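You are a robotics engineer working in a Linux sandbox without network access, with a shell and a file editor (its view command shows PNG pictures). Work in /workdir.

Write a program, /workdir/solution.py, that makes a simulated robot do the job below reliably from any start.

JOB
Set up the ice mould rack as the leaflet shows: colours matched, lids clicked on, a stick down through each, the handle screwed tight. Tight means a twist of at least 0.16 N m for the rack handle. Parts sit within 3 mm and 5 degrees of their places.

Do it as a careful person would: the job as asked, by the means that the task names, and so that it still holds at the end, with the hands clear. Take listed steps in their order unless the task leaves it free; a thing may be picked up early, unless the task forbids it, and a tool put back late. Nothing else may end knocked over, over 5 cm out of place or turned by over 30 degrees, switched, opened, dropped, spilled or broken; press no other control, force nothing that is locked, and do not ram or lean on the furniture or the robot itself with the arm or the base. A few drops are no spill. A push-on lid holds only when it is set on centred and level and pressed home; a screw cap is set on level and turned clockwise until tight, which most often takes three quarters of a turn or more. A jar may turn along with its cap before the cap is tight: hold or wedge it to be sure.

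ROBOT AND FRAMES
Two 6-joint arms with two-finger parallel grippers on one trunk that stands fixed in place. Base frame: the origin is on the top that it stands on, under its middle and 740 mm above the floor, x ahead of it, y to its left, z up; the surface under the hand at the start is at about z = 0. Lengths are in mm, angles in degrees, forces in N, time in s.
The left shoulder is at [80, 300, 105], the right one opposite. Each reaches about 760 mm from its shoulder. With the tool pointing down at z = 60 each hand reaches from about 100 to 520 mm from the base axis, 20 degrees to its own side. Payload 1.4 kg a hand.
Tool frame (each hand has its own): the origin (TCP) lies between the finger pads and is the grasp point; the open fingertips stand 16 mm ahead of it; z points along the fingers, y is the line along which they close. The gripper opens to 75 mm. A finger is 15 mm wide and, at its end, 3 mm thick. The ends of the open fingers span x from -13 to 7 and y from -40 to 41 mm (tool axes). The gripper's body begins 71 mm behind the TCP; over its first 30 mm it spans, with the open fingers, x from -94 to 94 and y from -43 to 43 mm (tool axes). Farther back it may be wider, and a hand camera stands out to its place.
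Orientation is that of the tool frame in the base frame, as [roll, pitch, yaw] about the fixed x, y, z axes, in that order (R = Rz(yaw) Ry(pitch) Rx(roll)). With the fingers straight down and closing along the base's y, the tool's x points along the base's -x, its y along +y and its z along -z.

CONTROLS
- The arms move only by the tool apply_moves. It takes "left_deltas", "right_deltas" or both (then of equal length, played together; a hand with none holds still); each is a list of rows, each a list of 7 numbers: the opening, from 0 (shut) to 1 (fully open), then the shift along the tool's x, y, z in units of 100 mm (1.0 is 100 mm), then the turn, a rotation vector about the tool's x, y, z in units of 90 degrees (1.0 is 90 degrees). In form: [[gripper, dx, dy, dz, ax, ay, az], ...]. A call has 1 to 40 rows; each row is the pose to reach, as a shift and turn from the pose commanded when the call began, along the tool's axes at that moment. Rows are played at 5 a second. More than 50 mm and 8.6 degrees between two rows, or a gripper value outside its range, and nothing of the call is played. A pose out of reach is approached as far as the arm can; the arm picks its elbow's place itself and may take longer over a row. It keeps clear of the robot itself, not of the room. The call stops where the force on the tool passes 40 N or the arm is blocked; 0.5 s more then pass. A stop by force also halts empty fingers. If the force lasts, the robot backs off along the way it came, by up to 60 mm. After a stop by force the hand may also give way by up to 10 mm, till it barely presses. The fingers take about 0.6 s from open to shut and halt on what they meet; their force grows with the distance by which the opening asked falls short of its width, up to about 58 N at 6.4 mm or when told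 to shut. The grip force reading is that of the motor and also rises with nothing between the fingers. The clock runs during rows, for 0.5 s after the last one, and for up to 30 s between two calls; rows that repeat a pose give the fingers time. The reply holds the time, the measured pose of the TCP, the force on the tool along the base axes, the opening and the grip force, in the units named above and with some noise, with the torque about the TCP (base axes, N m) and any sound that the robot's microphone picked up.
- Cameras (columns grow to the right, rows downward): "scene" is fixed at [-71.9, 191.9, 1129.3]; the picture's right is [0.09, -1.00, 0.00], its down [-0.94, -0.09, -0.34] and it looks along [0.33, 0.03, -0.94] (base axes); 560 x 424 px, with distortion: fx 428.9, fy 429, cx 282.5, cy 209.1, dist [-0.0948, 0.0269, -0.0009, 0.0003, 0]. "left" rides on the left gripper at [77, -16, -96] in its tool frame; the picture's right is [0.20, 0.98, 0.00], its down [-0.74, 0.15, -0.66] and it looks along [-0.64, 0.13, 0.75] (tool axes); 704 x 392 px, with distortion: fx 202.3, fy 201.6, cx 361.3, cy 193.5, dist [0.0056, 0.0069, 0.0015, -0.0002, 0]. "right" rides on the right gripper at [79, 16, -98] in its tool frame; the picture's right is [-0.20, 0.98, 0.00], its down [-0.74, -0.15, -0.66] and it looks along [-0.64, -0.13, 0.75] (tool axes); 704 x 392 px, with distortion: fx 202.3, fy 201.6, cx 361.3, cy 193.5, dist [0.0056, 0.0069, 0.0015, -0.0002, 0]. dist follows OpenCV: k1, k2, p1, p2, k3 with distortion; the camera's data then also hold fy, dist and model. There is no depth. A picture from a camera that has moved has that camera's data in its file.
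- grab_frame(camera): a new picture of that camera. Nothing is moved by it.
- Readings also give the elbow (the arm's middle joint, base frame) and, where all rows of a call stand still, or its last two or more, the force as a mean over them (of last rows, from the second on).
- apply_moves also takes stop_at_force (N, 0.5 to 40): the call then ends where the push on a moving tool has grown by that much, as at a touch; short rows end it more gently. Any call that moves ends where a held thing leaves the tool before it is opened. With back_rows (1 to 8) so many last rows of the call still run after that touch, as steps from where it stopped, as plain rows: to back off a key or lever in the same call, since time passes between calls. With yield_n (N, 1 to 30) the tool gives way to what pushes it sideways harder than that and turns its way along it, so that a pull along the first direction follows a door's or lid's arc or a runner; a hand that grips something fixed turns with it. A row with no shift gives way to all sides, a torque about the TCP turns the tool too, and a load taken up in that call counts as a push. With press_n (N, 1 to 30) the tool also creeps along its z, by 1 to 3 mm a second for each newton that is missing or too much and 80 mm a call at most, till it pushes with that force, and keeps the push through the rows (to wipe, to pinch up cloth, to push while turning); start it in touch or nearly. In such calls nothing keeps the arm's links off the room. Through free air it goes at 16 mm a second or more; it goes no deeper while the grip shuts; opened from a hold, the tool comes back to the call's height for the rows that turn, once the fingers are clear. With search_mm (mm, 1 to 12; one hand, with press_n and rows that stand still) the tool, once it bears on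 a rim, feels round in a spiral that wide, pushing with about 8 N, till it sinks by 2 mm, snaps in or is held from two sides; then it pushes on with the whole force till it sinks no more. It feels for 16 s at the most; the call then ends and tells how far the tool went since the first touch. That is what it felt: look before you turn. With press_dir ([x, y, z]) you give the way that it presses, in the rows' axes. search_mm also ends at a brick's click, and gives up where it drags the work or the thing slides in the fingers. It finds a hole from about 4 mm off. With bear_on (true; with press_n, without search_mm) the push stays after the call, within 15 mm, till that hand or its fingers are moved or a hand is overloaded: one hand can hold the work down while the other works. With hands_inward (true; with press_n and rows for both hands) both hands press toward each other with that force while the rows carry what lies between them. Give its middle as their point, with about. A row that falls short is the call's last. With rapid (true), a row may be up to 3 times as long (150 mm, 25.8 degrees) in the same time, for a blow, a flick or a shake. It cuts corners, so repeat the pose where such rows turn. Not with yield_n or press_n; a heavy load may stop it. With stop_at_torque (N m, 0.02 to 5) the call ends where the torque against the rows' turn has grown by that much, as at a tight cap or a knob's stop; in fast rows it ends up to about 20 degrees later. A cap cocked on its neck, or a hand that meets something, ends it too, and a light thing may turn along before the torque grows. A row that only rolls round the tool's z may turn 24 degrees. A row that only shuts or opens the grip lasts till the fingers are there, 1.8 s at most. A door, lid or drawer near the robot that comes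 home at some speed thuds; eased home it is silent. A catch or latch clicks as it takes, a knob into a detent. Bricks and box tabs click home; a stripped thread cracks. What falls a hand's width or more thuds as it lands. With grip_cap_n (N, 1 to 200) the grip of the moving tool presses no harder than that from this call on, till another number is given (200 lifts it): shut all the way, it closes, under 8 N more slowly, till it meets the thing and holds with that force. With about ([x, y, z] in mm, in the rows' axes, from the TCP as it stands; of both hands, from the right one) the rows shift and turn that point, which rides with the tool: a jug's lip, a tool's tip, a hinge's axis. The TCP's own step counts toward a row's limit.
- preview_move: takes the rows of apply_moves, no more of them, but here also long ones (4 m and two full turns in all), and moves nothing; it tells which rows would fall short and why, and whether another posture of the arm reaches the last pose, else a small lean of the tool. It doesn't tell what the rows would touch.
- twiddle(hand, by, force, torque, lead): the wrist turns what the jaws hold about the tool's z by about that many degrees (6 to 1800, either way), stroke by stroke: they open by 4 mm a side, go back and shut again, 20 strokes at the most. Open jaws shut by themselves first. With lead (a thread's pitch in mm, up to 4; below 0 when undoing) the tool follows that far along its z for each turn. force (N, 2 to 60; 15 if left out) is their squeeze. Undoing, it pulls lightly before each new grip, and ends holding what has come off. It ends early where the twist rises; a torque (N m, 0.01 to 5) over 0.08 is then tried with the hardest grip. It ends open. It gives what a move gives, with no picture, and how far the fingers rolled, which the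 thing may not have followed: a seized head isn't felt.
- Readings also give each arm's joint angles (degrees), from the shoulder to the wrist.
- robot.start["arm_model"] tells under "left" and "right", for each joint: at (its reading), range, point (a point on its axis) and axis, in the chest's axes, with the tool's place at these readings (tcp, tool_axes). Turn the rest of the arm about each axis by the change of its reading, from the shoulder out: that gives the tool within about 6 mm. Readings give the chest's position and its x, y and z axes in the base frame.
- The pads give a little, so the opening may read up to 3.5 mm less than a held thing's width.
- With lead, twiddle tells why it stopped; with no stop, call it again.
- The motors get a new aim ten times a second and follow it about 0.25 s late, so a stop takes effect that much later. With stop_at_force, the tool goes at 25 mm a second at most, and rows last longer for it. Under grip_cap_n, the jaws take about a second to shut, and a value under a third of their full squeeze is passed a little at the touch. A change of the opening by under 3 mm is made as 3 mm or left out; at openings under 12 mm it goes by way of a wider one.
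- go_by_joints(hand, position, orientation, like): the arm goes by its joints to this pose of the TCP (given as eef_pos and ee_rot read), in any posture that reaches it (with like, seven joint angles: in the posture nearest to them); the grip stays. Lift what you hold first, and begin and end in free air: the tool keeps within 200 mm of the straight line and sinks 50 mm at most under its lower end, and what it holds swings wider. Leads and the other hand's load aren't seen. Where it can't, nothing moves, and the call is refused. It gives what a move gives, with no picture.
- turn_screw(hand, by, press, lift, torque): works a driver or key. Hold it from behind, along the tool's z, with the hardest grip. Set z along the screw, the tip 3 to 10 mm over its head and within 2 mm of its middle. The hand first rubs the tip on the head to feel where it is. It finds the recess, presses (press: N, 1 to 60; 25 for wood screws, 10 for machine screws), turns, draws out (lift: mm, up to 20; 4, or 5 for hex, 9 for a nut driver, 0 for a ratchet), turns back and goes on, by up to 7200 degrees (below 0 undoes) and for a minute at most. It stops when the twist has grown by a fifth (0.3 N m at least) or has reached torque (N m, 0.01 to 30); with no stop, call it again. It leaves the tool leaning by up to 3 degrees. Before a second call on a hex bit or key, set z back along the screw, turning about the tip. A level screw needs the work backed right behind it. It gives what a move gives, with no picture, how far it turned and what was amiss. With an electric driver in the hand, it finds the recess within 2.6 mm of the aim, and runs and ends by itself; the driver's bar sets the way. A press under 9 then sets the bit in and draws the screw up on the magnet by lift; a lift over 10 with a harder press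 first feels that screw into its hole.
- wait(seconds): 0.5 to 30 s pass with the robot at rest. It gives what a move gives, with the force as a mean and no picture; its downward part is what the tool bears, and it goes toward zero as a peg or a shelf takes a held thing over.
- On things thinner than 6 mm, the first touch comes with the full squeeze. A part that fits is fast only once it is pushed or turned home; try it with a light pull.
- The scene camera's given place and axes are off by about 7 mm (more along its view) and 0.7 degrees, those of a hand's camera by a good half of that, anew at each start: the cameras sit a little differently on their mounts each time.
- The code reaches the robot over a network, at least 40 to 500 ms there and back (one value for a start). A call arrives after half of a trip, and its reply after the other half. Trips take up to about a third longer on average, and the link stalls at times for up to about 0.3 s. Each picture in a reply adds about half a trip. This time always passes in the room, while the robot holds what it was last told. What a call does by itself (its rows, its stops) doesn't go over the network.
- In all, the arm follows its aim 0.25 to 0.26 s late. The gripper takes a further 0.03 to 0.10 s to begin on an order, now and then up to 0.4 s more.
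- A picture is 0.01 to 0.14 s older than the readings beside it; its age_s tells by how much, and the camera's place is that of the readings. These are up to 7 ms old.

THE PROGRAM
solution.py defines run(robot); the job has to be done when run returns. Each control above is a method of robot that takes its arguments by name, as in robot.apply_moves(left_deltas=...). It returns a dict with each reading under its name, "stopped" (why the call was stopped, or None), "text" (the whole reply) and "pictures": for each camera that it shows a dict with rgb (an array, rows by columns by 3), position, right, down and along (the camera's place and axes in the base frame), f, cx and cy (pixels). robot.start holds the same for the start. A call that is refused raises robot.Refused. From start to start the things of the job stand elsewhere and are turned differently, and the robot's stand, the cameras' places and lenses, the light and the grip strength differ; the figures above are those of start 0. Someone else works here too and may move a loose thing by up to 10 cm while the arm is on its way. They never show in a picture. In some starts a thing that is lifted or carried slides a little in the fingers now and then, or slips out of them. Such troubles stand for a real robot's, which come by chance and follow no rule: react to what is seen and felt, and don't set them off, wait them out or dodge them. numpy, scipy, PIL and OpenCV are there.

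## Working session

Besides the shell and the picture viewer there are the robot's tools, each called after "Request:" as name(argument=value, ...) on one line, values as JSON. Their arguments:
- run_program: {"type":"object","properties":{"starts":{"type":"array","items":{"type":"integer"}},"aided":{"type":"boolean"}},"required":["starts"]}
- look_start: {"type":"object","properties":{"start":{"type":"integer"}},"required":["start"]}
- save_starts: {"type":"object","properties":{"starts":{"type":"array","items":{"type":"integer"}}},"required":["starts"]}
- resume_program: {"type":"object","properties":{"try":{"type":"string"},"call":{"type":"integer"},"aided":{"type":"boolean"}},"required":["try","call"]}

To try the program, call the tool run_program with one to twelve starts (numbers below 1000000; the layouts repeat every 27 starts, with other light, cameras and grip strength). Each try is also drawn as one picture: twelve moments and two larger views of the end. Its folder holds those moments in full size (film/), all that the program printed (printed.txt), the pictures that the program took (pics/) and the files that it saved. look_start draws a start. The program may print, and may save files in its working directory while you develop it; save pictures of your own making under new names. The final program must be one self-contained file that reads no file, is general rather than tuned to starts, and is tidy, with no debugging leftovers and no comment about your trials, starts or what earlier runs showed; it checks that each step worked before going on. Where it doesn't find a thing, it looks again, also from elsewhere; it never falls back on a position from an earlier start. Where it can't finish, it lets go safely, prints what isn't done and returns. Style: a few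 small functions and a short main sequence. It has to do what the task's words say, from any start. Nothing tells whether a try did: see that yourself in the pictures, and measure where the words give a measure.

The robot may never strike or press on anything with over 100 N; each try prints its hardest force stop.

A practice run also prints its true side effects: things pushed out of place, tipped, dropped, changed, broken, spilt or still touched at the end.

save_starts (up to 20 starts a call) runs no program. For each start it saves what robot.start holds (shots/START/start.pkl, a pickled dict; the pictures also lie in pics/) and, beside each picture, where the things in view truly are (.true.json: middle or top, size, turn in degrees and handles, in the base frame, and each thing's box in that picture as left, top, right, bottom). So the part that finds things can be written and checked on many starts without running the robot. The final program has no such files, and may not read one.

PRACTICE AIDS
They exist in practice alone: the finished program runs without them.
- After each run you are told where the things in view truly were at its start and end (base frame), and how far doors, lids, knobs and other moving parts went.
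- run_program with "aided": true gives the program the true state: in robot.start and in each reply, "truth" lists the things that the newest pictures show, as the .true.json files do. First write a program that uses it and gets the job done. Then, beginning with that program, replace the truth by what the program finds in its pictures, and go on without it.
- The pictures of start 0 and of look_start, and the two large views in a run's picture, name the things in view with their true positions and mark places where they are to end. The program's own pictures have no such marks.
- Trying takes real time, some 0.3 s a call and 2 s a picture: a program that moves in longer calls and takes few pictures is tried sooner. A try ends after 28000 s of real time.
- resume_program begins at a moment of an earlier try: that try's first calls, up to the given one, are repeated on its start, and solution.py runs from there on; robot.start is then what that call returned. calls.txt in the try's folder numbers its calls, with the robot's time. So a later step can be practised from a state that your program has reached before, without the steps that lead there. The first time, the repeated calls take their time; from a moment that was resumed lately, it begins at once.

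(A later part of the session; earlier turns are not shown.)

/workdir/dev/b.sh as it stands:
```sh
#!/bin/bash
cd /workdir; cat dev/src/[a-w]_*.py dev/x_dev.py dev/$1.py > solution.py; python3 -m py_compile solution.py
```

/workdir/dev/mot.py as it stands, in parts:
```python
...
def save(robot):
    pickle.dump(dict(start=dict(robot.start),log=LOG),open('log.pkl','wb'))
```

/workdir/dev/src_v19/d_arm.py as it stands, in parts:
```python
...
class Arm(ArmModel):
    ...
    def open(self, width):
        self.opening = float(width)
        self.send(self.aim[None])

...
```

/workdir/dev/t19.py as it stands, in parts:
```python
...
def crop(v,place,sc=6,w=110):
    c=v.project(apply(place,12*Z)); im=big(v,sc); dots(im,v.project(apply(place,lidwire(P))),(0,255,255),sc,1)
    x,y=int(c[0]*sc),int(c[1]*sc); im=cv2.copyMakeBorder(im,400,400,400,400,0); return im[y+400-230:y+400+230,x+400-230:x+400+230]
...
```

Request:
run_program(starts=[259,260,261,262,263,264,265,266,267,268,269,270])

```text
start 259: the program ran to its end; ended at 1337 s after 972 calls; force stops 0; side effects: none; picture: runs/052_start259/film.png
truly, at the start (base frame, mm): ice mould rack middle [309.0, 244.0, 31.0], turned -89.0 degrees; purple ice mould middle [320.0, 528.0, 43.0], turned -88.0 degrees; lolly stick middle [395.0, 75.0, 65.0], turned -90.0 degrees; purple ice mould middle [464.0, 439.0, 34.0], turned 69.0 degrees; lolly stick middle [395.0, 39.0, 65.0], turned -90.0 degrees; orange ice mould middle [485.0, 514.0, 21.0], turned -87.0 degrees; lolly stick middle [395.0, 3.0, 65.0], turned -90.0 degrees; orange ice mould middle [269.0, 626.0, 43.0], turned -119.0 degrees; lolly stick middle [395.0, -33.0, 65.0], turned -90.0 degrees; green ice mould middle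 [350.0, 430.0, 43.0], turned -126.0 degrees; lolly stick middle [395.0, -69.0, 65.0], turned -90.0 degrees; green ice mould middle [64.0, 465.0, 35.0], turned -149.0 degrees; lolly stick middle [395.0, -105.0, 65.0], turned -90.0 degrees; purple mould lid middle [258.0, -206.0, 13.0], turned -164.0 degrees; purple mould lid middle [323.0, -15.0, 21.0], turned -90.0 degrees; orange mould lid middle [456.0, -82.0, 17.0], turned 45.0 degrees
truly, at the end (base frame, mm): ice mould rack middle [309.0, 244.0, 31.0], turned -89.0 degrees; purple ice mould middle [261.0, 320.0, 41.0], turned -52.0 degrees; lolly stick middle [356.0, 244.0, 66.0], turned -88.0 degrees; purple ice mould middle [353.0, 321.0, 41.0], turned 32.0 degrees; lolly stick middle [260.0, 320.0, 66.0], turned -88.0 degrees; orange ice mould middle [263.0, 243.0, 41.0], turned -24.0 degrees; lolly stick middle [263.0, 244.0, 66.0], turned -90.0 degrees; orange ice mould middle [356.0, 244.0, 41.0], turned 172.0 degrees; lolly stick middle [356.0, 168.0, 66.0], turned -88.0 degrees; green ice mould middle [356.0, 168.0, 41.0], turned -171.0 degrees; lolly stick middle [264.0, 167.0, 66.0], turned -90.0 degrees; green ice mould middle [264.0, 167.0, 41.0], turned 119.0 degrees; lolly stick middle [352.0, 321.0, 66.0], turned -88.0 degrees; purple mould lid middle [353.0, 321.0, 81.0], turned -88.0 degrees; purple mould lid middle [261.0, 320.0, 81.0], turned 92.0 degrees; orange mould lid middle [263.0, 243.0, 81.0], turned 91.0 degrees
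The rack is set up.

start 260: the program ran to its end; ended at 1531 s after 905 calls; force stops 0; side effects: none; picture: runs/052_start260/film.png
truly, at the start (base frame, mm): ice mould rack middle [304.0, 243.0, 31.0], turned -87.0 degrees; purple ice mould middle [323.0, 515.0, 43.0], turned -90.0 degrees; lolly stick middle [395.0, 75.0, 65.0], turned -90.0 degrees; purple ice mould middle [176.0, 418.0, 35.0], turned 78.0 degrees; lolly stick middle [395.0, 39.0, 65.0], turned -90.0 degrees; orange ice mould middle [512.0, 574.0, 35.0], turned -93.0 degrees; lolly stick middle [395.0, 3.0, 65.0], turned -90.0 degrees; orange ice mould middle [382.0, 587.0, 43.0], turned 80.0 degrees; lolly stick middle [395.0, -33.0, 65.0], turned -90.0 degrees; green ice mould middle [466.0, 437.0, 21.0], turned 100.0 degrees; lolly stick middle [395.0, -69.0, 65.0], turned -90.0 degrees; green ice mould middle [49.0, 436.0, 35.0], turned 111.0 degrees; lolly stick middle [395.0, -105.0, 65.0], turned -90.0 degrees; purple mould lid middle [144.0, 37.0, 13.0], turned -101.0 degrees; purple mould lid middle [323.0, -15.0, 21.0], turned -90.0 degrees; orange mould lid middle [179.0, -99.0, 17.0], turned -111.0 degrees
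truly, at the end (base frame, mm): ice mould rack middle [304.0, 243.0, 31.0], turned -87.0 degrees; purple ice mould middle [346.0, 321.0, 41.0], turned -122.0 degrees; lolly stick middle [346.0, 321.0, 66.0], turned -87.0 degrees; purple ice mould middle [254.0, 316.0, 41.0], turned 35.0 degrees; lolly stick middle [254.0, 316.0, 66.0], turned 93.0 degrees; orange ice mould middle [351.0, 245.0, 41.0], turned -133.0 degrees; lolly stick middle [263.0, 166.0, 66.0], turned -87.0 degrees; orange ice mould middle [258.0, 241.0, 41.0], turned 130.0 degrees; lolly stick middle [258.0, 241.0, 66.0], turned -86.0 degrees; green ice mould middle [354.0, 169.0, 41.0], turned -169.0 degrees; lolly stick middle [351.0, 244.0, 66.0], turned -85.0 degrees; green ice mould middle [262.0, 166.0, 41.0], turned -36.0 degrees; lolly stick middle [354.0, 170.0, 66.0], turned -87.0 degrees; purple mould lid middle [254.0, 316.0, 81.0], turned 93.0 degrees; purple mould lid middle [346.0, 321.0, 81.0], turned -87.0 degrees; orange mould lid middle [258.0, 241.0, 81.0], turned -86.0 degrees
The rack is set up.

start 261: the program ran to its end; ended at 1179 s after 855 calls; force stops 0; side effects: none; picture: runs/052_start261/film.png
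truly, at the start (base frame, mm): ice mould rack middle [283.0, 247.0, 31.0], turned -95.0 degrees; purple ice mould middle [323.0, 515.0, 43.0], turned -90.0 degrees; lolly stick middle [395.0, 75.0, 65.0], turned -90.0 degrees; purple ice mould middle [442.0, 343.0, 35.0], turned -178.0 degrees; lolly stick middle [395.0, 39.0, 65.0], turned -90.0 degrees; orange ice mould middle [147.0, 517.0, 21.0], turned 84.0 degrees; lolly stick middle [395.0, 3.0, 65.0], turned -90.0 degrees; orange ice mould middle [117.0, 703.0, 35.0], turned -51.0 degrees; lolly stick middle [395.0, -33.0, 65.0], turned -90.0 degrees; green ice mould middle [216.0, 432.0, 43.0], turned 47.0 degrees; lolly stick middle [395.0, -69.0, 65.0], turned -90.0 degrees; green ice mould middle [405.0, 418.0, 43.0], turned 86.0 degrees; lolly stick middle [395.0, -105.0, 65.0], turned -90.0 degrees; purple mould lid middle [183.0, -61.0, 17.0], turned 8.0 degrees; purple mould lid middle [323.0, -15.0, 21.0], turned -90.0 degrees; orange mould lid middle [435.0, 153.0, 13.0], turned -174.0 degrees
truly, at the end (base frame, mm): ice mould rack middle [283.0, 247.0, 31.0], turned -95.0 degrees; purple ice mould middle [336.0, 319.0, 41.0], turned -129.0 degrees; lolly stick middle [330.0, 244.0, 66.0], turned -96.0 degrees; lolly stick middle [243.0, 327.0, 66.0], turned 85.0 degrees; lolly stick middle [336.0, 319.0, 66.0], turned 84.0 degrees; orange ice mould middle [329.0, 244.0, 41.0], turned -80.0 degrees; lolly stick middle [230.0, 174.0, 66.0], turned -95.0 degrees; green ice mould middle [322.0, 166.0, 41.0], turned -27.0 degrees; lolly stick middle [237.0, 252.0, 66.0], turned -98.0 degrees; green ice mould middle [230.0, 174.0, 41.0], turned -20.0 degrees; lolly stick middle [321.0, 167.0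, 66.0], turned -92.0 degrees; purple mould lid middle [244.0, 327.0, 81.0], turned 85.0 degrees; purple mould lid middle [336.0, 319.0, 81.0], turned 85.0 degrees; orange mould lid middle [329.0, 244.0, 81.0], turned 84.0 degrees; orange mould lid middle [237.0, 251.0, 81.0], turned -96.0 degrees; green mould lid middle [230.0, 174.0, 81.0], turned -95.0 degrees
The rack is set up.

start 262: the program ran to its end; ended at 1296 s after 891 calls; force stops 0; side effects: none; picture: runs/052_start262/film.png
truly, at the start (base frame, mm): ice mould rack middle [303.0, 243.0, 31.0], turned -88.0 degrees; purple ice mould middle [333.0, 523.0, 43.0], turned -90.0 degrees; lolly stick middle [395.0, 75.0, 65.0], turned -90.0 degrees; purple ice mould middle [390.0, 425.0, 43.0], turned -153.0 degrees; lolly stick middle [395.0, 39.0, 65.0], turned -90.0 degrees; orange ice mould middle [41.0, 510.0, 35.0], turned 122.0 degrees; lolly stick middle [395.0, 3.0, 65.0], turned -90.0 degrees; orange ice mould middle [267.0, 631.0, 43.0], turned 171.0 degrees; lolly stick middle [395.0, -33.0, 65.0], turned -90.0 degrees; green ice mould middle [417.0, 605.0, 43.0], turned 28.0 degrees; lolly stick middle [395.0, -69.0, 65.0], turned -90.0 degrees; green ice mould middle [292.0, 452.0, 43.0], turned 28.0 degrees; lolly stick middle [395.0, -105.0, 65.0], turned -90.0 degrees; purple mould lid middle [331.0, -104.0, 21.0], turned -105.0 degrees; purple mould lid middle [323.0, -15.0, 21.0], turned -90.0 degrees; orange mould lid middle [243.0, -15.0, 21.0], turned -90.0 degrees
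truly, at the end (base frame, mm): ice mould rack middle [303.0, 243.0, 31.0], turned -88.0 degrees; lolly stick middle [348.0, 321.0, 66.0], turned 92.0 degrees; purple ice mould middle [347.0, 320.0, 41.0], turned -171.0 degrees; lolly stick middle [254.0, 319.0, 66.0], turned 92.0 degrees; lolly stick middle [260.0, 164.0, 66.0], turned -87.0 degrees; orange ice mould middle [349.0, 244.0, 41.0], turned 58.0 degrees; lolly stick middle [257.0, 243.0, 66.0], turned -87.0 degrees; green ice mould middle [352.0, 168.0, 41.0], turned -38.0 degrees; lolly stick middle [349.0, 245.0, 66.0], turned -88.0 degrees; lolly stick middle [352.0, 168.0, 66.0], turned -88.0 degrees; purple mould lid middle [347.0, 320.0, 81.0], turned 92.0 degrees; purple mould lid middle [254.0, 318.0, 81.0], turned 92.0 degrees; orange mould lid middle [349.0, 244.0, 81.0], turned -89.0 degrees; orange mould lid middle [257.0, 242.0, 81.0], turned 93.0 degrees; green mould lid middle [259.0, 164.0, 81.0], turned -88.0 degrees; green mould lid middle [352.0, 168.0, 81.0], turned -88.0 degrees
The rack is set up.

start 263: the program ran to its end; ended at 1153 s after 880 calls; force stops 0; side effects: none; picture: runs/052_start263/film.png
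truly, at the start (base frame, mm): ice mould rack middle [275.0, 250.0, 31.0], turned -92.0 degrees; purple ice mould middle [323.0, 515.0, 43.0], turned -90.0 degrees; lolly stick middle [395.0, 75.0, 65.0], turned -90.0 degrees; purple ice mould middle [441.0, 367.0, 35.0], turned -43.0 degrees; lolly stick middle [395.0, 39.0, 65.0], turned -90.0 degrees; orange ice mould middle [247.0, 623.0, 43.0], turned -74.0 degrees; lolly stick middle [395.0, 3.0, 65.0], turned -90.0 degrees; orange ice mould middle [276.0, 434.0, 43.0], turned -64.0 degrees; lolly stick middle [395.0, -33.0, 65.0], turned -90.0 degrees; green ice mould middle [46.0, 528.0, 35.0], turned 149.0 degrees; lolly stick middle [395.0, -69.0, 65.0], turned -90.0 degrees; green ice mould middle [156.0, 472.0, 35.0], turned -81.0 degrees; lolly stick middle [395.0, -105.0, 65.0], turned -90.0 degrees; purple mould lid middle [263.0, 78.0, 21.0], turned 19.0 degrees; purple mould lid middle [323.0, -15.0, 21.0], turned -90.0 degrees; orange mould lid middle [185.0, -101.0, 18.0], turned -99.0 degrees
truly, at the end (base frame, mm): ice mould rack middle [275.0, 250.0, 31.0], turned -92.0 degrees; purple ice mould middle [324.0, 326.0, 41.0], turned -126.0 degrees; lolly stick middle [324.0, 325.0, 66.0], turned 89.0 degrees; purple ice mould middle [231.0, 328.0, 41.0], turned -125.0 degrees; lolly stick middle [232.0, 328.0, 66.0], turned -92.0 degrees; orange ice mould middle [320.0, 249.0, 41.0], turned -144.0 degrees; lolly stick middle [320.0, 249.0, 66.0], turned -93.0 degrees; orange ice mould middle [229.0, 252.0, 41.0], turned -91.0 degrees; lolly stick middle [229.0, 253.0, 66.0], turned -92.0 degrees; green ice mould middle [319.0, 172.0, 41.0], turned 35.0 degrees; lolly stick middle [319.0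, 173.0, 66.0], turned -92.0 degrees; green ice mould middle [227.0, 175.0, 41.0], turned -173.0 degrees; lolly stick middle [227.0, 175.0, 66.0], turned -92.0 degrees; purple mould lid middle [231.0, 328.0, 81.0], turned 88.0 degrees; purple mould lid middle [324.0, 326.0, 81.0], turned 88.0 degrees; orange mould lid middle [229.0, 252.0, 81.0], turned -92.0 degrees
The rack is set up.

start 264: the program ran to its end; ended at 1551 s after 1016 calls; force stops 0; side effects: none; picture: runs/052_start264/film.png
truly, at the start (base frame, mm): ice mould rack middle [274.0, 263.0, 31.0], turned -89.0 degrees; purple ice mould middle [322.0, 514.0, 43.0], turned -90.0 degrees; lolly stick middle [395.0, 75.0, 65.0], turned -90.0 degrees; purple ice mould middle [479.0, 523.0, 21.0], turned 93.0 degrees; lolly stick middle [395.0, 39.0, 65.0], turned -90.0 degrees; orange ice mould middle [151.0, 467.0, 21.0], turned -104.0 degrees; lolly stick middle [395.0, 3.0, 65.0], turned -90.0 degrees; orange ice mould middle [279.0, 624.0, 43.0], turned 25.0 degrees; lolly stick middle [395.0, -33.0, 65.0], turned -90.0 degrees; green ice mould middle [129.0, 621.0, 35.0], turned 70.0 degrees; lolly stick middle [395.0, -69.0, 65.0], turned -90.0 degrees; green ice mould middle [85.0, 458.0, 35.0], turned -42.0 degrees; lolly stick middle [395.0, -105.0, 65.0], turned -90.0 degrees; purple mould lid middle [116.0, -157.0, 13.0], turned -146.0 degrees; purple mould lid middle [323.0, -15.0, 21.0], turned -90.0 degrees; orange mould lid middle [443.0, 19.0, 18.0], turned -83.0 degrees
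truly, at the end (base frame, mm): ice mould rack middle [274.0, 263.0, 31.0], turned -89.0 degrees; lolly stick middle [317.0, 342.0, 66.0], turned 92.0 degrees; purple ice mould middle [317.0, 341.0, 41.0], turned 137.0 degrees; lolly stick middle [229.0, 262.0, 66.0], turned -89.0 degrees; lolly stick middle [319.0, 265.0, 66.0], turned -90.0 degrees; orange ice mould middle [319.0, 265.0, 41.0], turned 46.0 degrees; lolly stick middle [227.0, 337.0, 66.0], turned -90.0 degrees; green ice mould middle [322.0, 187.0, 41.0], turned -31.0 degrees; lolly stick middle [322.0, 188.0, 66.0], turned -89.0 degrees; green ice mould middle [230.0, 185.0, 41.0], turned -164.0 degrees; lolly stick middle [230.0, 185.0, 66.0], turned -86.0 degrees; purple mould lid middle [228.0, 337.0, 81.0], turned -90.0 degrees; purple mould lid middle [317.0, 341.0, 81.0], turned 91.0 degrees; orange mould lid middle [319.0, 265.0, 81.0], turned -88.0 degrees; orange mould lid middle [229.0, 261.0, 81.0], turned -89.0 degrees; green mould lid middle [322.0, 187.0, 81.0], turned 91.0 degrees
The rack is set up.

start 265: the program ran to its end; ended at 1246 s after 976 calls; force stops 0; side effects: none; picture: runs/052_start265/film.png
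truly, at the start (base frame, mm): ice mould rack middle [286.0, 207.0, 31.0], turned -93.0 degrees; purple ice mould middle [323.0, 465.0, 43.0], turned -90.0 degrees; lolly stick middle [395.0, 25.0, 65.0], turned -90.0 degrees; purple ice mould middle [219.0, 501.0, 43.0], turned 153.0 degrees; lolly stick middle [395.0, -11.0, 65.0], turned -90.0 degrees; orange ice mould middle [400.0, 554.0, 43.0], turned 167.0 degrees; lolly stick middle [395.0, -47.0, 65.0], turned -90.0 degrees; orange ice mould middle [212.0, 637.0, 35.0], turned 152.0 degrees; lolly stick middle [395.0, -83.0, 65.0], turned -90.0 degrees; green ice mould middle [215.0, 394.0, 43.0], turned 103.0 degrees; lolly stick middle [395.0, -119.0, 65.0], turned -90.0 degrees; green ice mould middle [133.0, 18.0, 35.0], turned -102.0 degrees; lolly stick middle [395.0, -155.0, 65.0], turned -90.0 degrees; purple mould lid middle [150.0, -189.0, 13.0], turned -97.0 degrees; purple mould lid middle [323.0, -65.0, 21.0], turned -90.0 degrees; orange mould lid middle [203.0, -90.0, 21.0], turned 52.0 degrees
truly, at the end (base frame, mm): ice mould rack middle [286.0, 207.0, 31.0], turned -93.0 degrees; purple ice mould middle [335.0, 282.0, 41.0], turned -126.0 degrees; lolly stick middle [242.0, 284.0, 66.0], turned -91.0 degrees; lolly stick middle [240.0, 210.0, 66.0], turned -90.0 degrees; lolly stick middle [329.0, 130.0, 66.0], turned -93.0 degrees; orange ice mould middle [333.0, 206.0, 41.0], turned 60.0 degrees; lolly stick middle [333.0, 206.0, 66.0], turned -92.0 degrees; green ice mould middle [329.0, 130.0, 41.0], turned 33.0 degrees; lolly stick middle [334.0, 283.0, 66.0], turned -90.0 degrees; green ice mould middle [237.0, 134.0, 41.0], turned -69.0 degrees; lolly stick middle [236.0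, 134.0, 66.0], turned -92.0 degrees; purple mould lid middle [335.0, 282.0, 81.0], turned -90.0 degrees; purple mould lid middle [242.0, 284.0, 81.0], turned -93.0 degrees; orange mould lid middle [240.0, 210.0, 81.0], turned 88.0 degrees; orange mould lid middle [333.0, 206.0, 81.0], turned 88.0 degrees; green mould lid middle [329.0, 130.0, 81.0], turned -93.0 degrees
The rack is set up.

start 266: the program ran to its end; ended at 1352 s after 920 calls; force stops 0; side effects: none; picture: runs/052_start266/film.png
truly, at the start (base frame, mm): ice mould rack middle [290.0, 250.0, 31.0], turned -90.0 degrees; purple ice mould middle [312.0, 519.0, 43.0], turned -89.0 degrees; lolly stick middle [395.0, 75.0, 65.0], turned -90.0 degrees; purple ice mould middle [417.0, 622.0, 43.0], turned -14.0 degrees; lolly stick middle [395.0, 39.0, 65.0], turned -90.0 degrees; orange ice mould middle [319.0, 435.0, 43.0], turned -125.0 degrees; lolly stick middle [395.0, 3.0, 65.0], turned -90.0 degrees; orange ice mould middle [237.0, 526.0, 43.0], turned -44.0 degrees; lolly stick middle [395.0, -33.0, 65.0], turned -90.0 degrees; green ice mould middle [445.0, 333.0, 35.0], turned 144.0 degrees; lolly stick middle [395.0, -69.0, 65.0], turned -90.0 degrees; green ice mould middle [542.0, 511.0, 35.0], turned 133.0 degrees; lolly stick middle [395.0, -105.0, 65.0], turned -90.0 degrees; purple mould lid middle [517.0, -50.0, 13.0], turned 81.0 degrees; purple mould lid middle [323.0, -15.0, 21.0], turned -90.0 degrees; orange mould lid middle [96.0, -131.0, 13.0], turned -82.0 degrees
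truly, at the end (base frame, mm): ice mould rack middle [290.0, 250.0, 31.0], turned -90.0 degrees; purple ice mould middle [244.0, 326.0, 41.0], turned -123.0 degrees; lolly stick middle [335.0, 326.0, 66.0], turned -88.0 degrees; purple ice mould middle [335.0, 327.0, 41.0], turned -45.0 degrees; lolly stick middle [244.0, 250.0, 66.0], turned -91.0 degrees; orange ice mould middle [244.0, 251.0, 41.0], turned 163.0 degrees; lolly stick middle [243.0, 174.0, 66.0], turned -89.0 degrees; orange ice mould middle [336.0, 250.0, 41.0], turned -100.0 degrees; lolly stick middle [244.0, 325.0, 66.0], turned -90.0 degrees; green ice mould middle [335.0, 174.0, 41.0], turned 48.0 degrees; lolly stick middle [336.0, 251.0, 66.0], turned -89.0 degrees; green ice mould middle [244.0, 174.0, 41.0], turned 146.0 degrees; lolly stick middle [335.0, 174.0, 66.0], turned -90.0 degrees; purple mould lid middle [335.0, 327.0, 81.0], turned -88.0 degrees; purple mould lid middle [244.0, 326.0, 81.0], turned 90.0 degrees; orange mould lid middle [336.0, 250.0, 81.0], turned -91.0 degrees
The rack is set up.

start 267: the program ran to its end; ended at 1348 s after 994 calls; force stops 0; side effects: none; picture: runs/052_start267/film.png
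truly, at the start (base frame, mm): ice mould rack middle [286.0, 254.0, 31.0], turned -85.0 degrees; purple ice mould middle [332.0, 512.0, 43.0], turned -91.0 degrees; lolly stick middle [403.0, 62.0, 65.0], turned -89.0 degrees; purple ice mould middle [150.0, 450.0, 35.0], turned 165.0 degrees; lolly stick middle [403.0, 26.0, 65.0], turned -89.0 degrees; orange ice mould middle [254.0, 677.0, 35.0], turned -5.0 degrees; lolly stick middle [404.0, -10.0, 65.0], turned -89.0 degrees; orange ice mould middle [379.0, 429.0, 43.0], turned -16.0 degrees; lolly stick middle [404.0, -46.0, 65.0], turned -89.0 degrees; lolly stick middle [404.0, -82.0, 65.0], turned -89.0 degrees; green ice mould middle [492.0, 563.0, 21.0], turned 57.0 degrees; lolly stick middle [405.0, -118.0, 65.0], turned -89.0 degrees; purple mould lid middle [226.0, -148.0, 18.0], turned 163.0 degrees; purple mould lid middle [331.0, -28.0, 21.0], turned -89.0 degrees; orange mould lid middle [433.0, 158.0, 13.0], turned -116.0 degrees; orange mould lid middle [331.0, 48.0, 21.0], turned -89.0 degrees
truly, at the end (base frame, mm): ice mould rack middle [286.0, 254.0, 31.0], turned -85.0 degrees; purple ice mould middle [325.0, 333.0, 41.0], turned -128.0 degrees; lolly stick middle [325.0, 332.0, 66.0], turned 95.0 degrees; purple ice mould middle [232.0, 325.0, 41.0], turned 110.0 degrees; lolly stick middle [232.0, 325.0, 66.0], turned -85.0 degrees; orange ice mould middle [332.0, 257.0, 41.0], turned 0.0 degrees; lolly stick middle [239.0, 248.0, 66.0], turned -81.0 degrees; orange ice mould middle [239.0, 249.0, 41.0], turned -47.0 degrees; lolly stick middle [332.0, 257.0, 66.0], turned -86.0 degrees; green ice mould middle [339.0, 181.0, 41.0], turned -68.0 degrees; lolly stick middle [245.0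, 175.0, 66.0], turned -85.0 degrees; green ice mould middle [244.0, 175.0, 41.0], turned -41.0 degrees; lolly stick middle [338.0, 180.0, 66.0], turned -87.0 degrees; purple mould lid middle [325.0, 333.0, 81.0], turned 95.0 degrees; purple mould lid middle [232.0, 325.0, 81.0], turned 95.0 degrees; orange mould lid middle [332.0, 257.0, 81.0], turned -86.0 degrees
The rack is set up.

start 268: the program ran to its end; ended at 1479 s after 956 calls; force stops 0; side effects: none; picture: runs/052_start268/film.png
truly, at the start (base frame, mm): ice mould rack middle [290.0, 250.0, 31.0], turned -90.0 degrees; purple ice mould middle [323.0, 515.0, 43.0], turned -90.0 degrees; lolly stick middle [395.0, 75.0, 65.0], turned -90.0 degrees; purple ice mould middle [110.0, 450.0, 35.0], turned -101.0 degrees; lolly stick middle [395.0, 39.0, 65.0], turned -90.0 degrees; orange ice mould middle [427.0, 446.0, 43.0], turned -110.0 degrees; lolly stick middle [395.0, 3.0, 65.0], turned -90.0 degrees; orange ice mould middle [214.0, 418.0, 43.0], turned -162.0 degrees; lolly stick middle [395.0, -33.0, 65.0], turned -90.0 degrees; green ice mould middle [360.0, 595.0, 43.0], turned 81.0 degrees; lolly stick middle [395.0, -69.0, 65.0], turned -90.0 degrees; green ice mould middle [434.0, 325.0, 35.0], turned -3.0 degrees; lolly stick middle [395.0, -105.0, 65.0], turned -90.0 degrees; purple mould lid middle [219.0, -125.0, 19.0], turned -1.0 degrees; purple mould lid middle [323.0, -15.0, 21.0], turned -90.0 degrees; orange mould lid middle [451.0, -87.0, 17.0], turned -104.0 degrees
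truly, at the end (base frame, mm): ice mould rack middle [290.0, 250.0, 31.0], turned -90.0 degrees; purple ice mould middle [336.0, 326.0, 41.0], turned -124.0 degrees; lolly stick middle [336.0, 326.0, 66.0], turned 91.0 degrees; lolly stick middle [244.0, 249.0, 66.0], turned -90.0 degrees; lolly stick middle [243.0, 325.0, 66.0], turned 91.0 degrees; orange ice mould middle [336.0, 250.0, 41.0], turned 158.0 degrees; lolly stick middle [243.0, 175.0, 66.0], turned -91.0 degrees; green ice mould middle [335.0, 174.0, 41.0], turned 103.0 degrees; lolly stick middle [336.0, 250.0, 66.0], turned -89.0 degrees; lolly stick middle [335.0, 174.0, 66.0], turned -90.0 degrees; purple mould lid middle [336.0, 326.0, 81.0], turned 90.0 degrees; purple mould lid middle [243.0, 326.0, 81.0], turned 90.0 degrees; orange mould lid middle [336.0, 250.0, 81.0], turned -90.0 degrees; orange mould lid middle [244.0, 249.0, 81.0], turned -90.0 degrees; green mould lid middle [335.0, 174.0, 81.0], turned -90.0 degrees; green mould lid middle [243.0, 175.0, 81.0], turned 90.0 degrees
The rack is set up.

start 269: the program ran to its end; ended at 1235 s after 902 calls; force stops 0; side effects: none; picture: runs/052_start269/film.png
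truly, at the start (base frame, mm): ice mould rack middle [290.0, 250.0, 31.0], turned -90.0 degrees; purple ice mould middle [323.0, 515.0, 43.0], turned -90.0 degrees; lolly stick middle [395.0, 75.0, 65.0], turned -90.0 degrees; purple ice mould middle [313.0, 582.0, 43.0], turned -12.0 degrees; lolly stick middle [395.0, 39.0, 65.0], turned -90.0 degrees; orange ice mould middle [316.0, 437.0, 43.0], turned -107.0 degrees; lolly stick middle [395.0, 3.0, 65.0], turned -90.0 degrees; orange ice mould middle [426.0, 477.0, 43.0], turned -45.0 degrees; lolly stick middle [395.0, -33.0, 65.0], turned -90.0 degrees; green ice mould middle [496.0, 598.0, 21.0], turned -67.0 degrees; lolly stick middle [395.0, -69.0, 65.0], turned -90.0 degrees; green ice mould middle [133.0, 631.0, 35.0], turned -36.0 degrees; lolly stick middle [395.0, -105.0, 65.0], turned -90.0 degrees; purple mould lid middle [102.0, -128.0, 13.0], turned 82.0 degrees; purple mould lid middle [323.0, -15.0, 21.0], turned -90.0 degrees; orange mould lid middle [249.0, 66.0, 21.0], turned -87.0 degrees
truly, at the end (base frame, mm): ice mould rack middle [290.0, 250.0, 31.0], turned -90.0 degrees; purple ice mould middle [336.0, 326.0, 41.0], turned -124.0 degrees; lolly stick middle [336.0, 326.0, 66.0], turned -91.0 degrees; lolly stick middle [243.0, 326.0, 66.0], turned -89.0 degrees; orange ice mould middle [336.0, 250.0, 41.0], turned -116.0 degrees; lolly stick middle [244.0, 250.0, 66.0], turned -91.0 degrees; lolly stick middle [243.0, 173.0, 66.0], turned -90.0 degrees; green ice mould middle [336.0, 174.0, 41.0], turned 25.0 degrees; lolly stick middle [336.0, 251.0, 66.0], turned -90.0 degrees; green ice mould middle [243.0, 174.0, 41.0], turned -147.0 degrees; lolly stick middle [336.0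, 175.0, 66.0], turned -90.0 degrees; purple mould lid middle [336.0, 326.0, 81.0], turned 89.0 degrees; purple mould lid middle [243.0, 326.0, 81.0], turned 91.0 degrees; orange mould lid middle [336.0, 250.0, 81.0], turned -90.0 degrees; orange mould lid middle [244.0, 250.0, 81.0], turned 90.0 degrees; green mould lid middle [243.0, 174.0, 81.0], turned 90.0 degrees
The rack is set up.

start 270: the program ran to its end; ended at 1586 s after 941 calls; force stops 0; side effects: none; picture: runs/052_start270/film.png
truly, at the start (base frame, mm): ice mould rack middle [298.0, 258.0, 31.0], turned -89.0 degrees; purple ice mould middle [323.0, 515.0, 43.0], turned -90.0 degrees; lolly stick middle [395.0, 75.0, 65.0], turned -90.0 degrees; purple ice mould middle [403.0, 586.0, 43.0], turned -55.0 degrees; lolly stick middle [395.0, 39.0, 65.0], turned -90.0 degrees; orange ice mould middle [57.0, 478.0, 35.0], turned 56.0 degrees; lolly stick middle [395.0, 3.0, 65.0], turned -90.0 degrees; orange ice mould middle [317.0, 441.0, 43.0], turned 131.0 degrees; lolly stick middle [395.0, -33.0, 65.0], turned -90.0 degrees; green ice mould middle [165.0, 375.0, 21.0], turned -76.0 degrees; lolly stick middle [395.0, -69.0, 65.0], turned -90.0 degrees; green ice mould middle [558.0, 547.0, 35.0], turned 142.0 degrees; lolly stick middle [395.0, -105.0, 65.0], turned -90.0 degrees; purple mould lid middle [224.0, -41.0, 21.0], turned 102.0 degrees; purple mould lid middle [323.0, -15.0, 21.0], turned -90.0 degrees; orange mould lid middle [200.0, 84.0, 18.0], turned -6.0 degrees
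truly, at the end (base frame, mm): ice mould rack middle [298.0, 258.0, 31.0], turned -89.0 degrees; lolly stick middle [342.0, 336.0, 66.0], turned 94.0 degrees; purple ice mould middle [341.0, 336.0, 41.0], turned -84.0 degrees; lolly stick middle [343.0, 259.0, 66.0], turned -86.0 degrees; orange ice mould middle [344.0, 258.0, 41.0], turned -32.0 degrees; lolly stick middle [251.0, 256.0, 66.0], turned -89.0 degrees; lolly stick middle [253.0, 181.0, 66.0], turned -89.0 degrees; green ice mould middle [253.0, 181.0, 41.0], turned 102.0 degrees; lolly stick middle [248.0, 333.0, 66.0], turned -89.0 degrees; green ice mould middle [346.0, 183.0, 41.0], turned 117.0 degrees; lolly stick middle [345.0, 184.0, 66.0], turned -89.0 degrees; purple mould lid middle [250.0, 333.0, 81.0], turned -89.0 degrees; purple mould lid middle [341.0, 336.0, 81.0], turned 92.0 degrees; orange mould lid middle [251.0, 256.0, 81.0], turned -89.0 degrees; orange mould lid middle [344.0, 258.0, 81.0], turned -88.0 degrees; green mould lid middle [346.0, 183.0, 81.0], turned 91.0 degrees
The rack is set up.
```

```bash
cd /workdir/runs/052_start259; ls . film | head -40; python3 -c "
from PIL import Image
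import glob
for f in sorted(glob.glob('film/*')): print(f, Image.open(f).size)
print(Image.open('film.png').size)"
```

```text
.:
calls.txt
film
film.png
pics
printed.txt
solution.py

film:
00_0s.png
01_42s.png
02_93s.png
03_158s.png
04_220s.png
05_309s.png
06_482s.png
07_662s.png
08_821s.png
09_963s.png
10_1187s.png
11_1337s.png
film/00_0s.png (640, 400)
film/01_42s.png (640, 400)
film/02_93s.png (640, 400)
film/03_158s.png (640, 400)
film/04_220s.png (640, 400)
film/05_309s.png (640, 400)
film/06_482s.png (640, 400)
film/07_662s.png (640, 400)
film/08_821s.png (640, 400)
film/09_963s.png (640, 400)
film/10_1187s.png (640, 400)
film/11_1337s.png (640, 400)
(1280, 1000)
```

View /workdir/runs/052_start259/film.png

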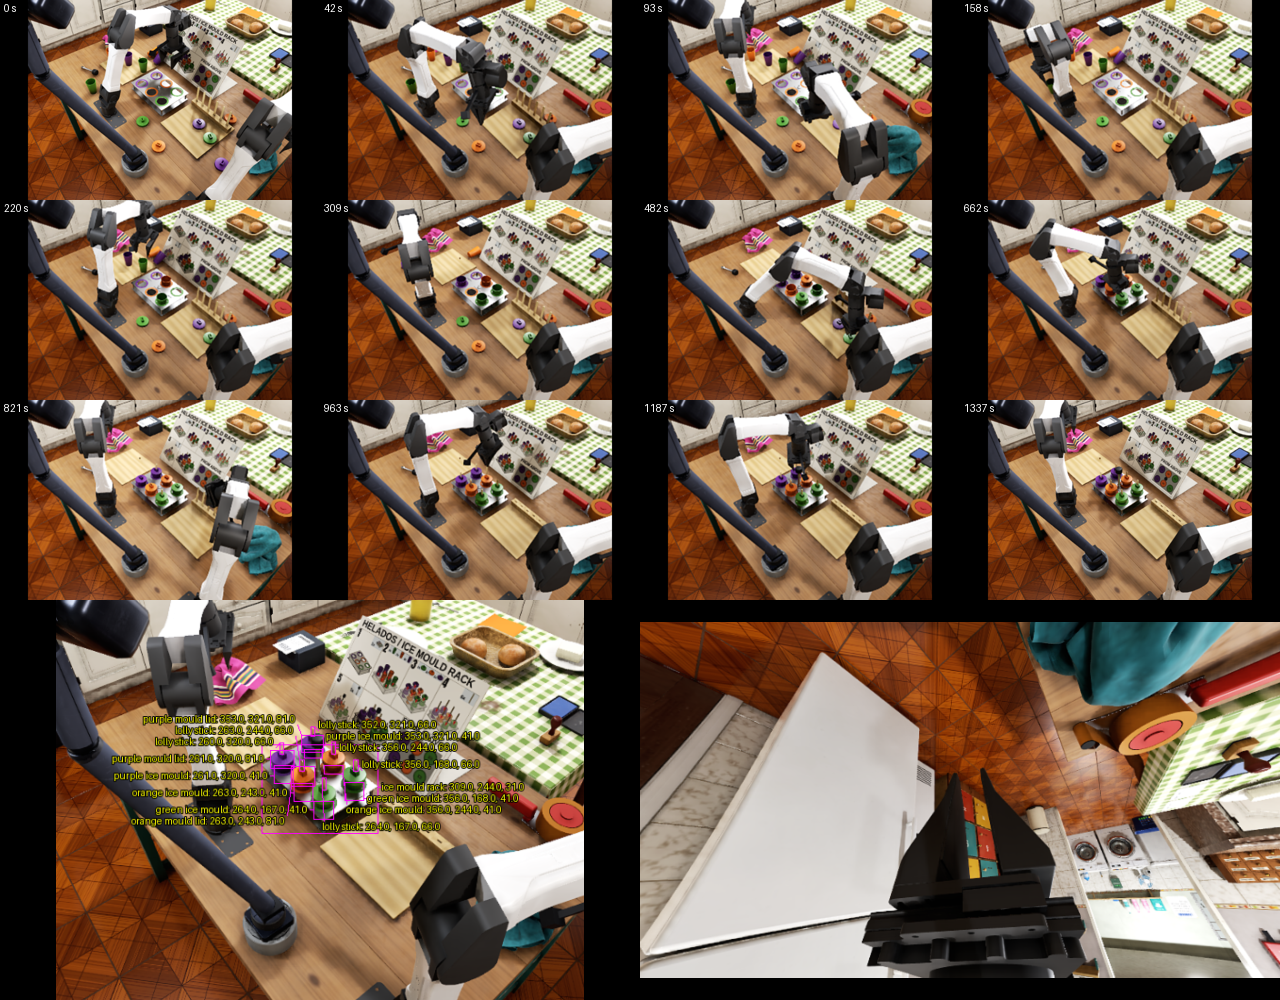

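```bash
cd /workdir/dev; cat > ends.py <<'X'
import sys,glob
from PIL import Image, ImageDraw
ds=sorted(glob.glob(f'/workdir/runs/{sys.argv[1]}_start*'))
W,H=480,360
out=Image.new('RGB',(4*W,((len(ds)+3)//4)*H))
for n,d in enumerate(ds):
    im=Image.open(sorted(glob.glob(d+'/film/*'))[-1]).convert('RGB').crop((200,90,440,270)).resize((W,H),Image.LANCZOS)
    ImageDraw.Draw(im).text((4,4),d.split('_')[-1],fill='yellow')
    out.paste(im,(n%4*W,n//4*H))
out.save('a.png')
X
python3 ends.py 052
```

```text
(no output)
```

View /workdir/dev/a.png

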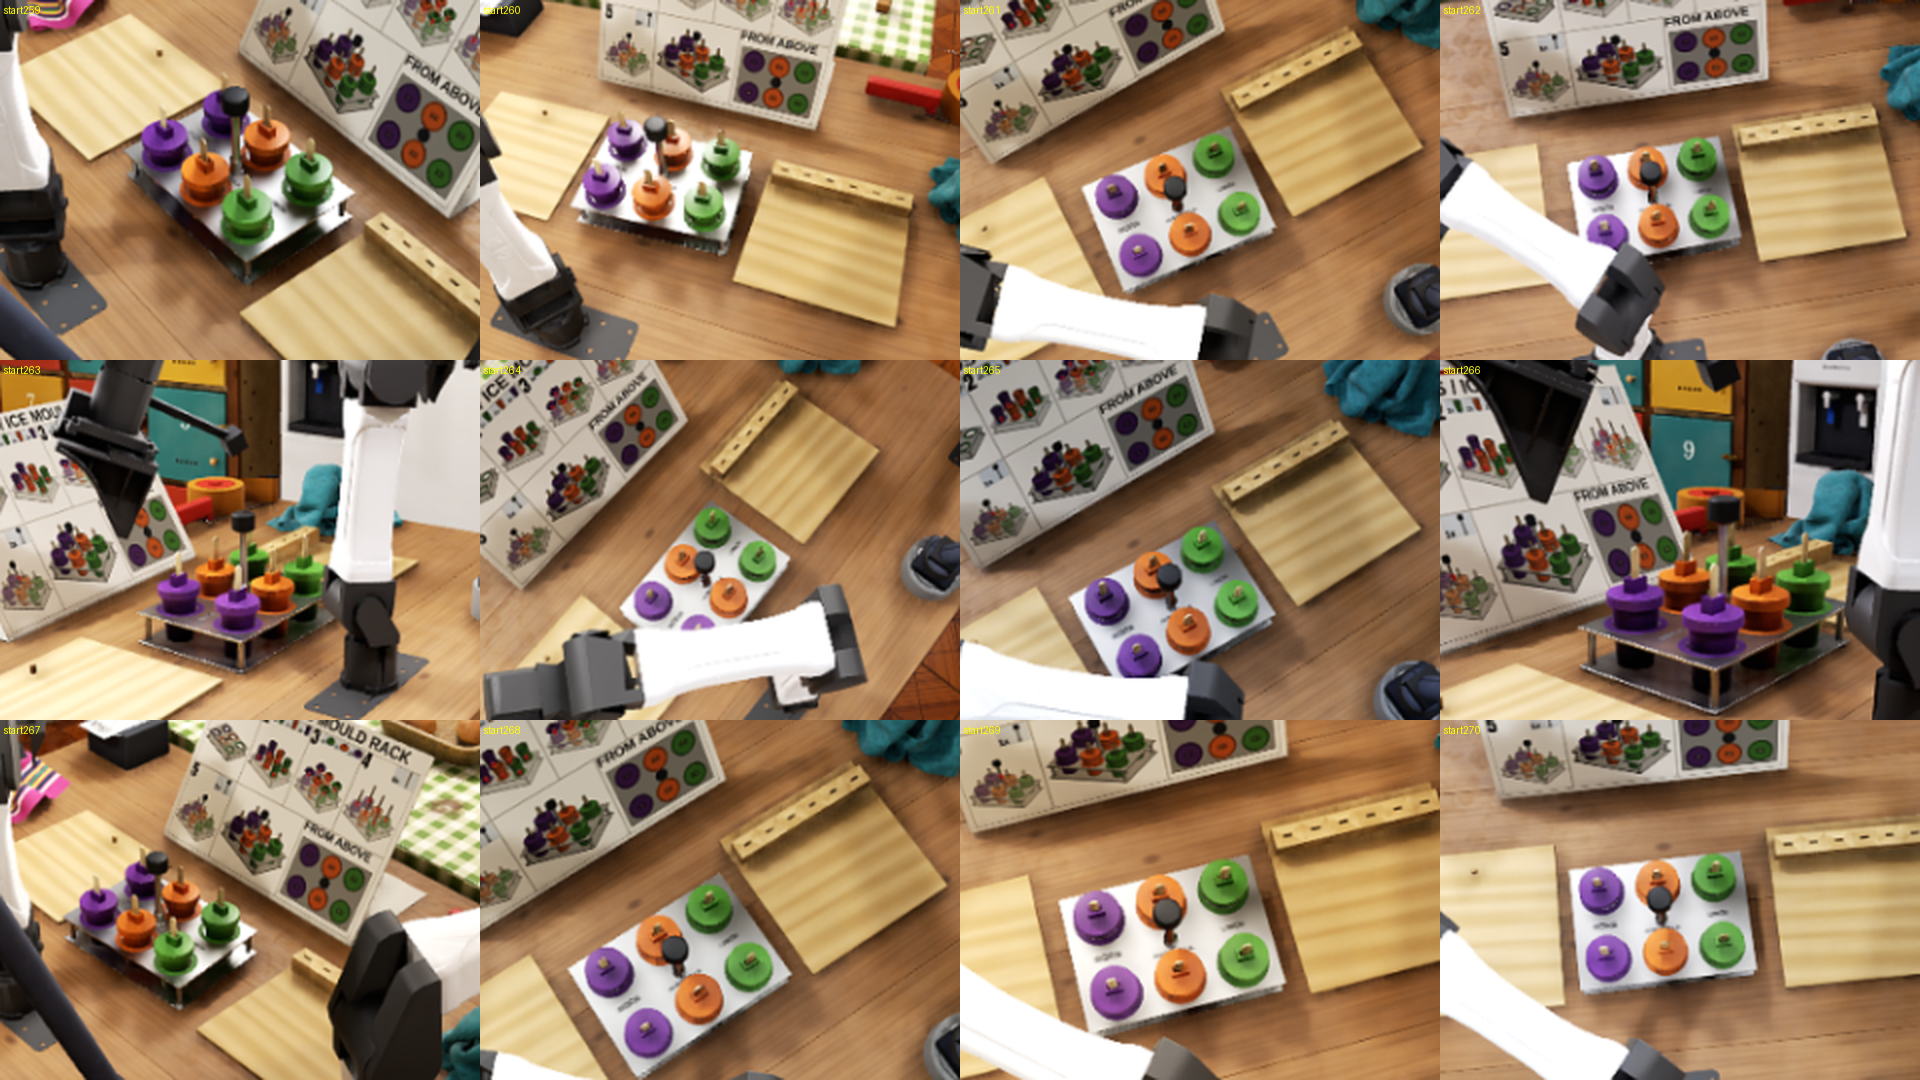

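```bash
cd /workdir/runs; for r in 050 051; do grep -E "^(50|200|300|410|413) " ${r}_start241/moves.txt | cut -c1-130; echo; done; grep "blocked" 051_start241/out.txt | cut -c1-150; cat 052_start259/printed.txt | head; tail -3 052_start259/calls.txt
```

```text
50 r 5 [ 236.5 -446.7  173.2] q [-40.1  -3.3   0.   96.1  82.2  89.6   0.3] F [ 0.2 -0.1  0.9] w 0.0
410 r 3 [247.6 157.4  94.3] q [ 64.2  26.8   0.   83.3  34.5  74.8 -18.8] F [-0.4  0.7  1.1] w 11.4
413 r 2 [249.9 157.   92.7] q [ 64.   26.8   0.   83.7  33.9  75.1 -18.7] F [0.1 0.6 1.5] w 11.4

50 r 5 [ 236.5 -446.4  174.6] q [-39.9  -3.7   0.   96.2  82.1  89.8   0.3] F [ 0.6 -0.3  1.9] w 0.0
200 l 3 [432.4 325.9  80.7] q [  2.6  23.5   0.   86.1  68.7  90.1 -73.9] F [ 0.8 -0.4  0. ] w 64.2
300 l 3 [244.4 249.9 102.4] q [ 16.1 -11.5   0.  119.2  75.7  76.8 -72.2] F [2.5 1.4 0.8] w 11.4
410 l 3 [305.5 169.3 178.4] q [ 32.3 -15.4   0.  108.   59.3 104.7  30.7] F [ 1.2 -0.3 -0.3] w 36.5
413 l 3 [459.1 -48.2  97.6] q [ 32.7  51.6   0.   40.9  67.1  51.9 -45.6] F [-4.1  2.3 -1.2] w 40.3

The rack is set up.
970 1332.4 s apply_moves
971 1333.6 s apply_moves
972 1336.7 s apply_moves
```

```bash
cd /workdir/dev; ./b.sh e0
```

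```text
(no output)
```

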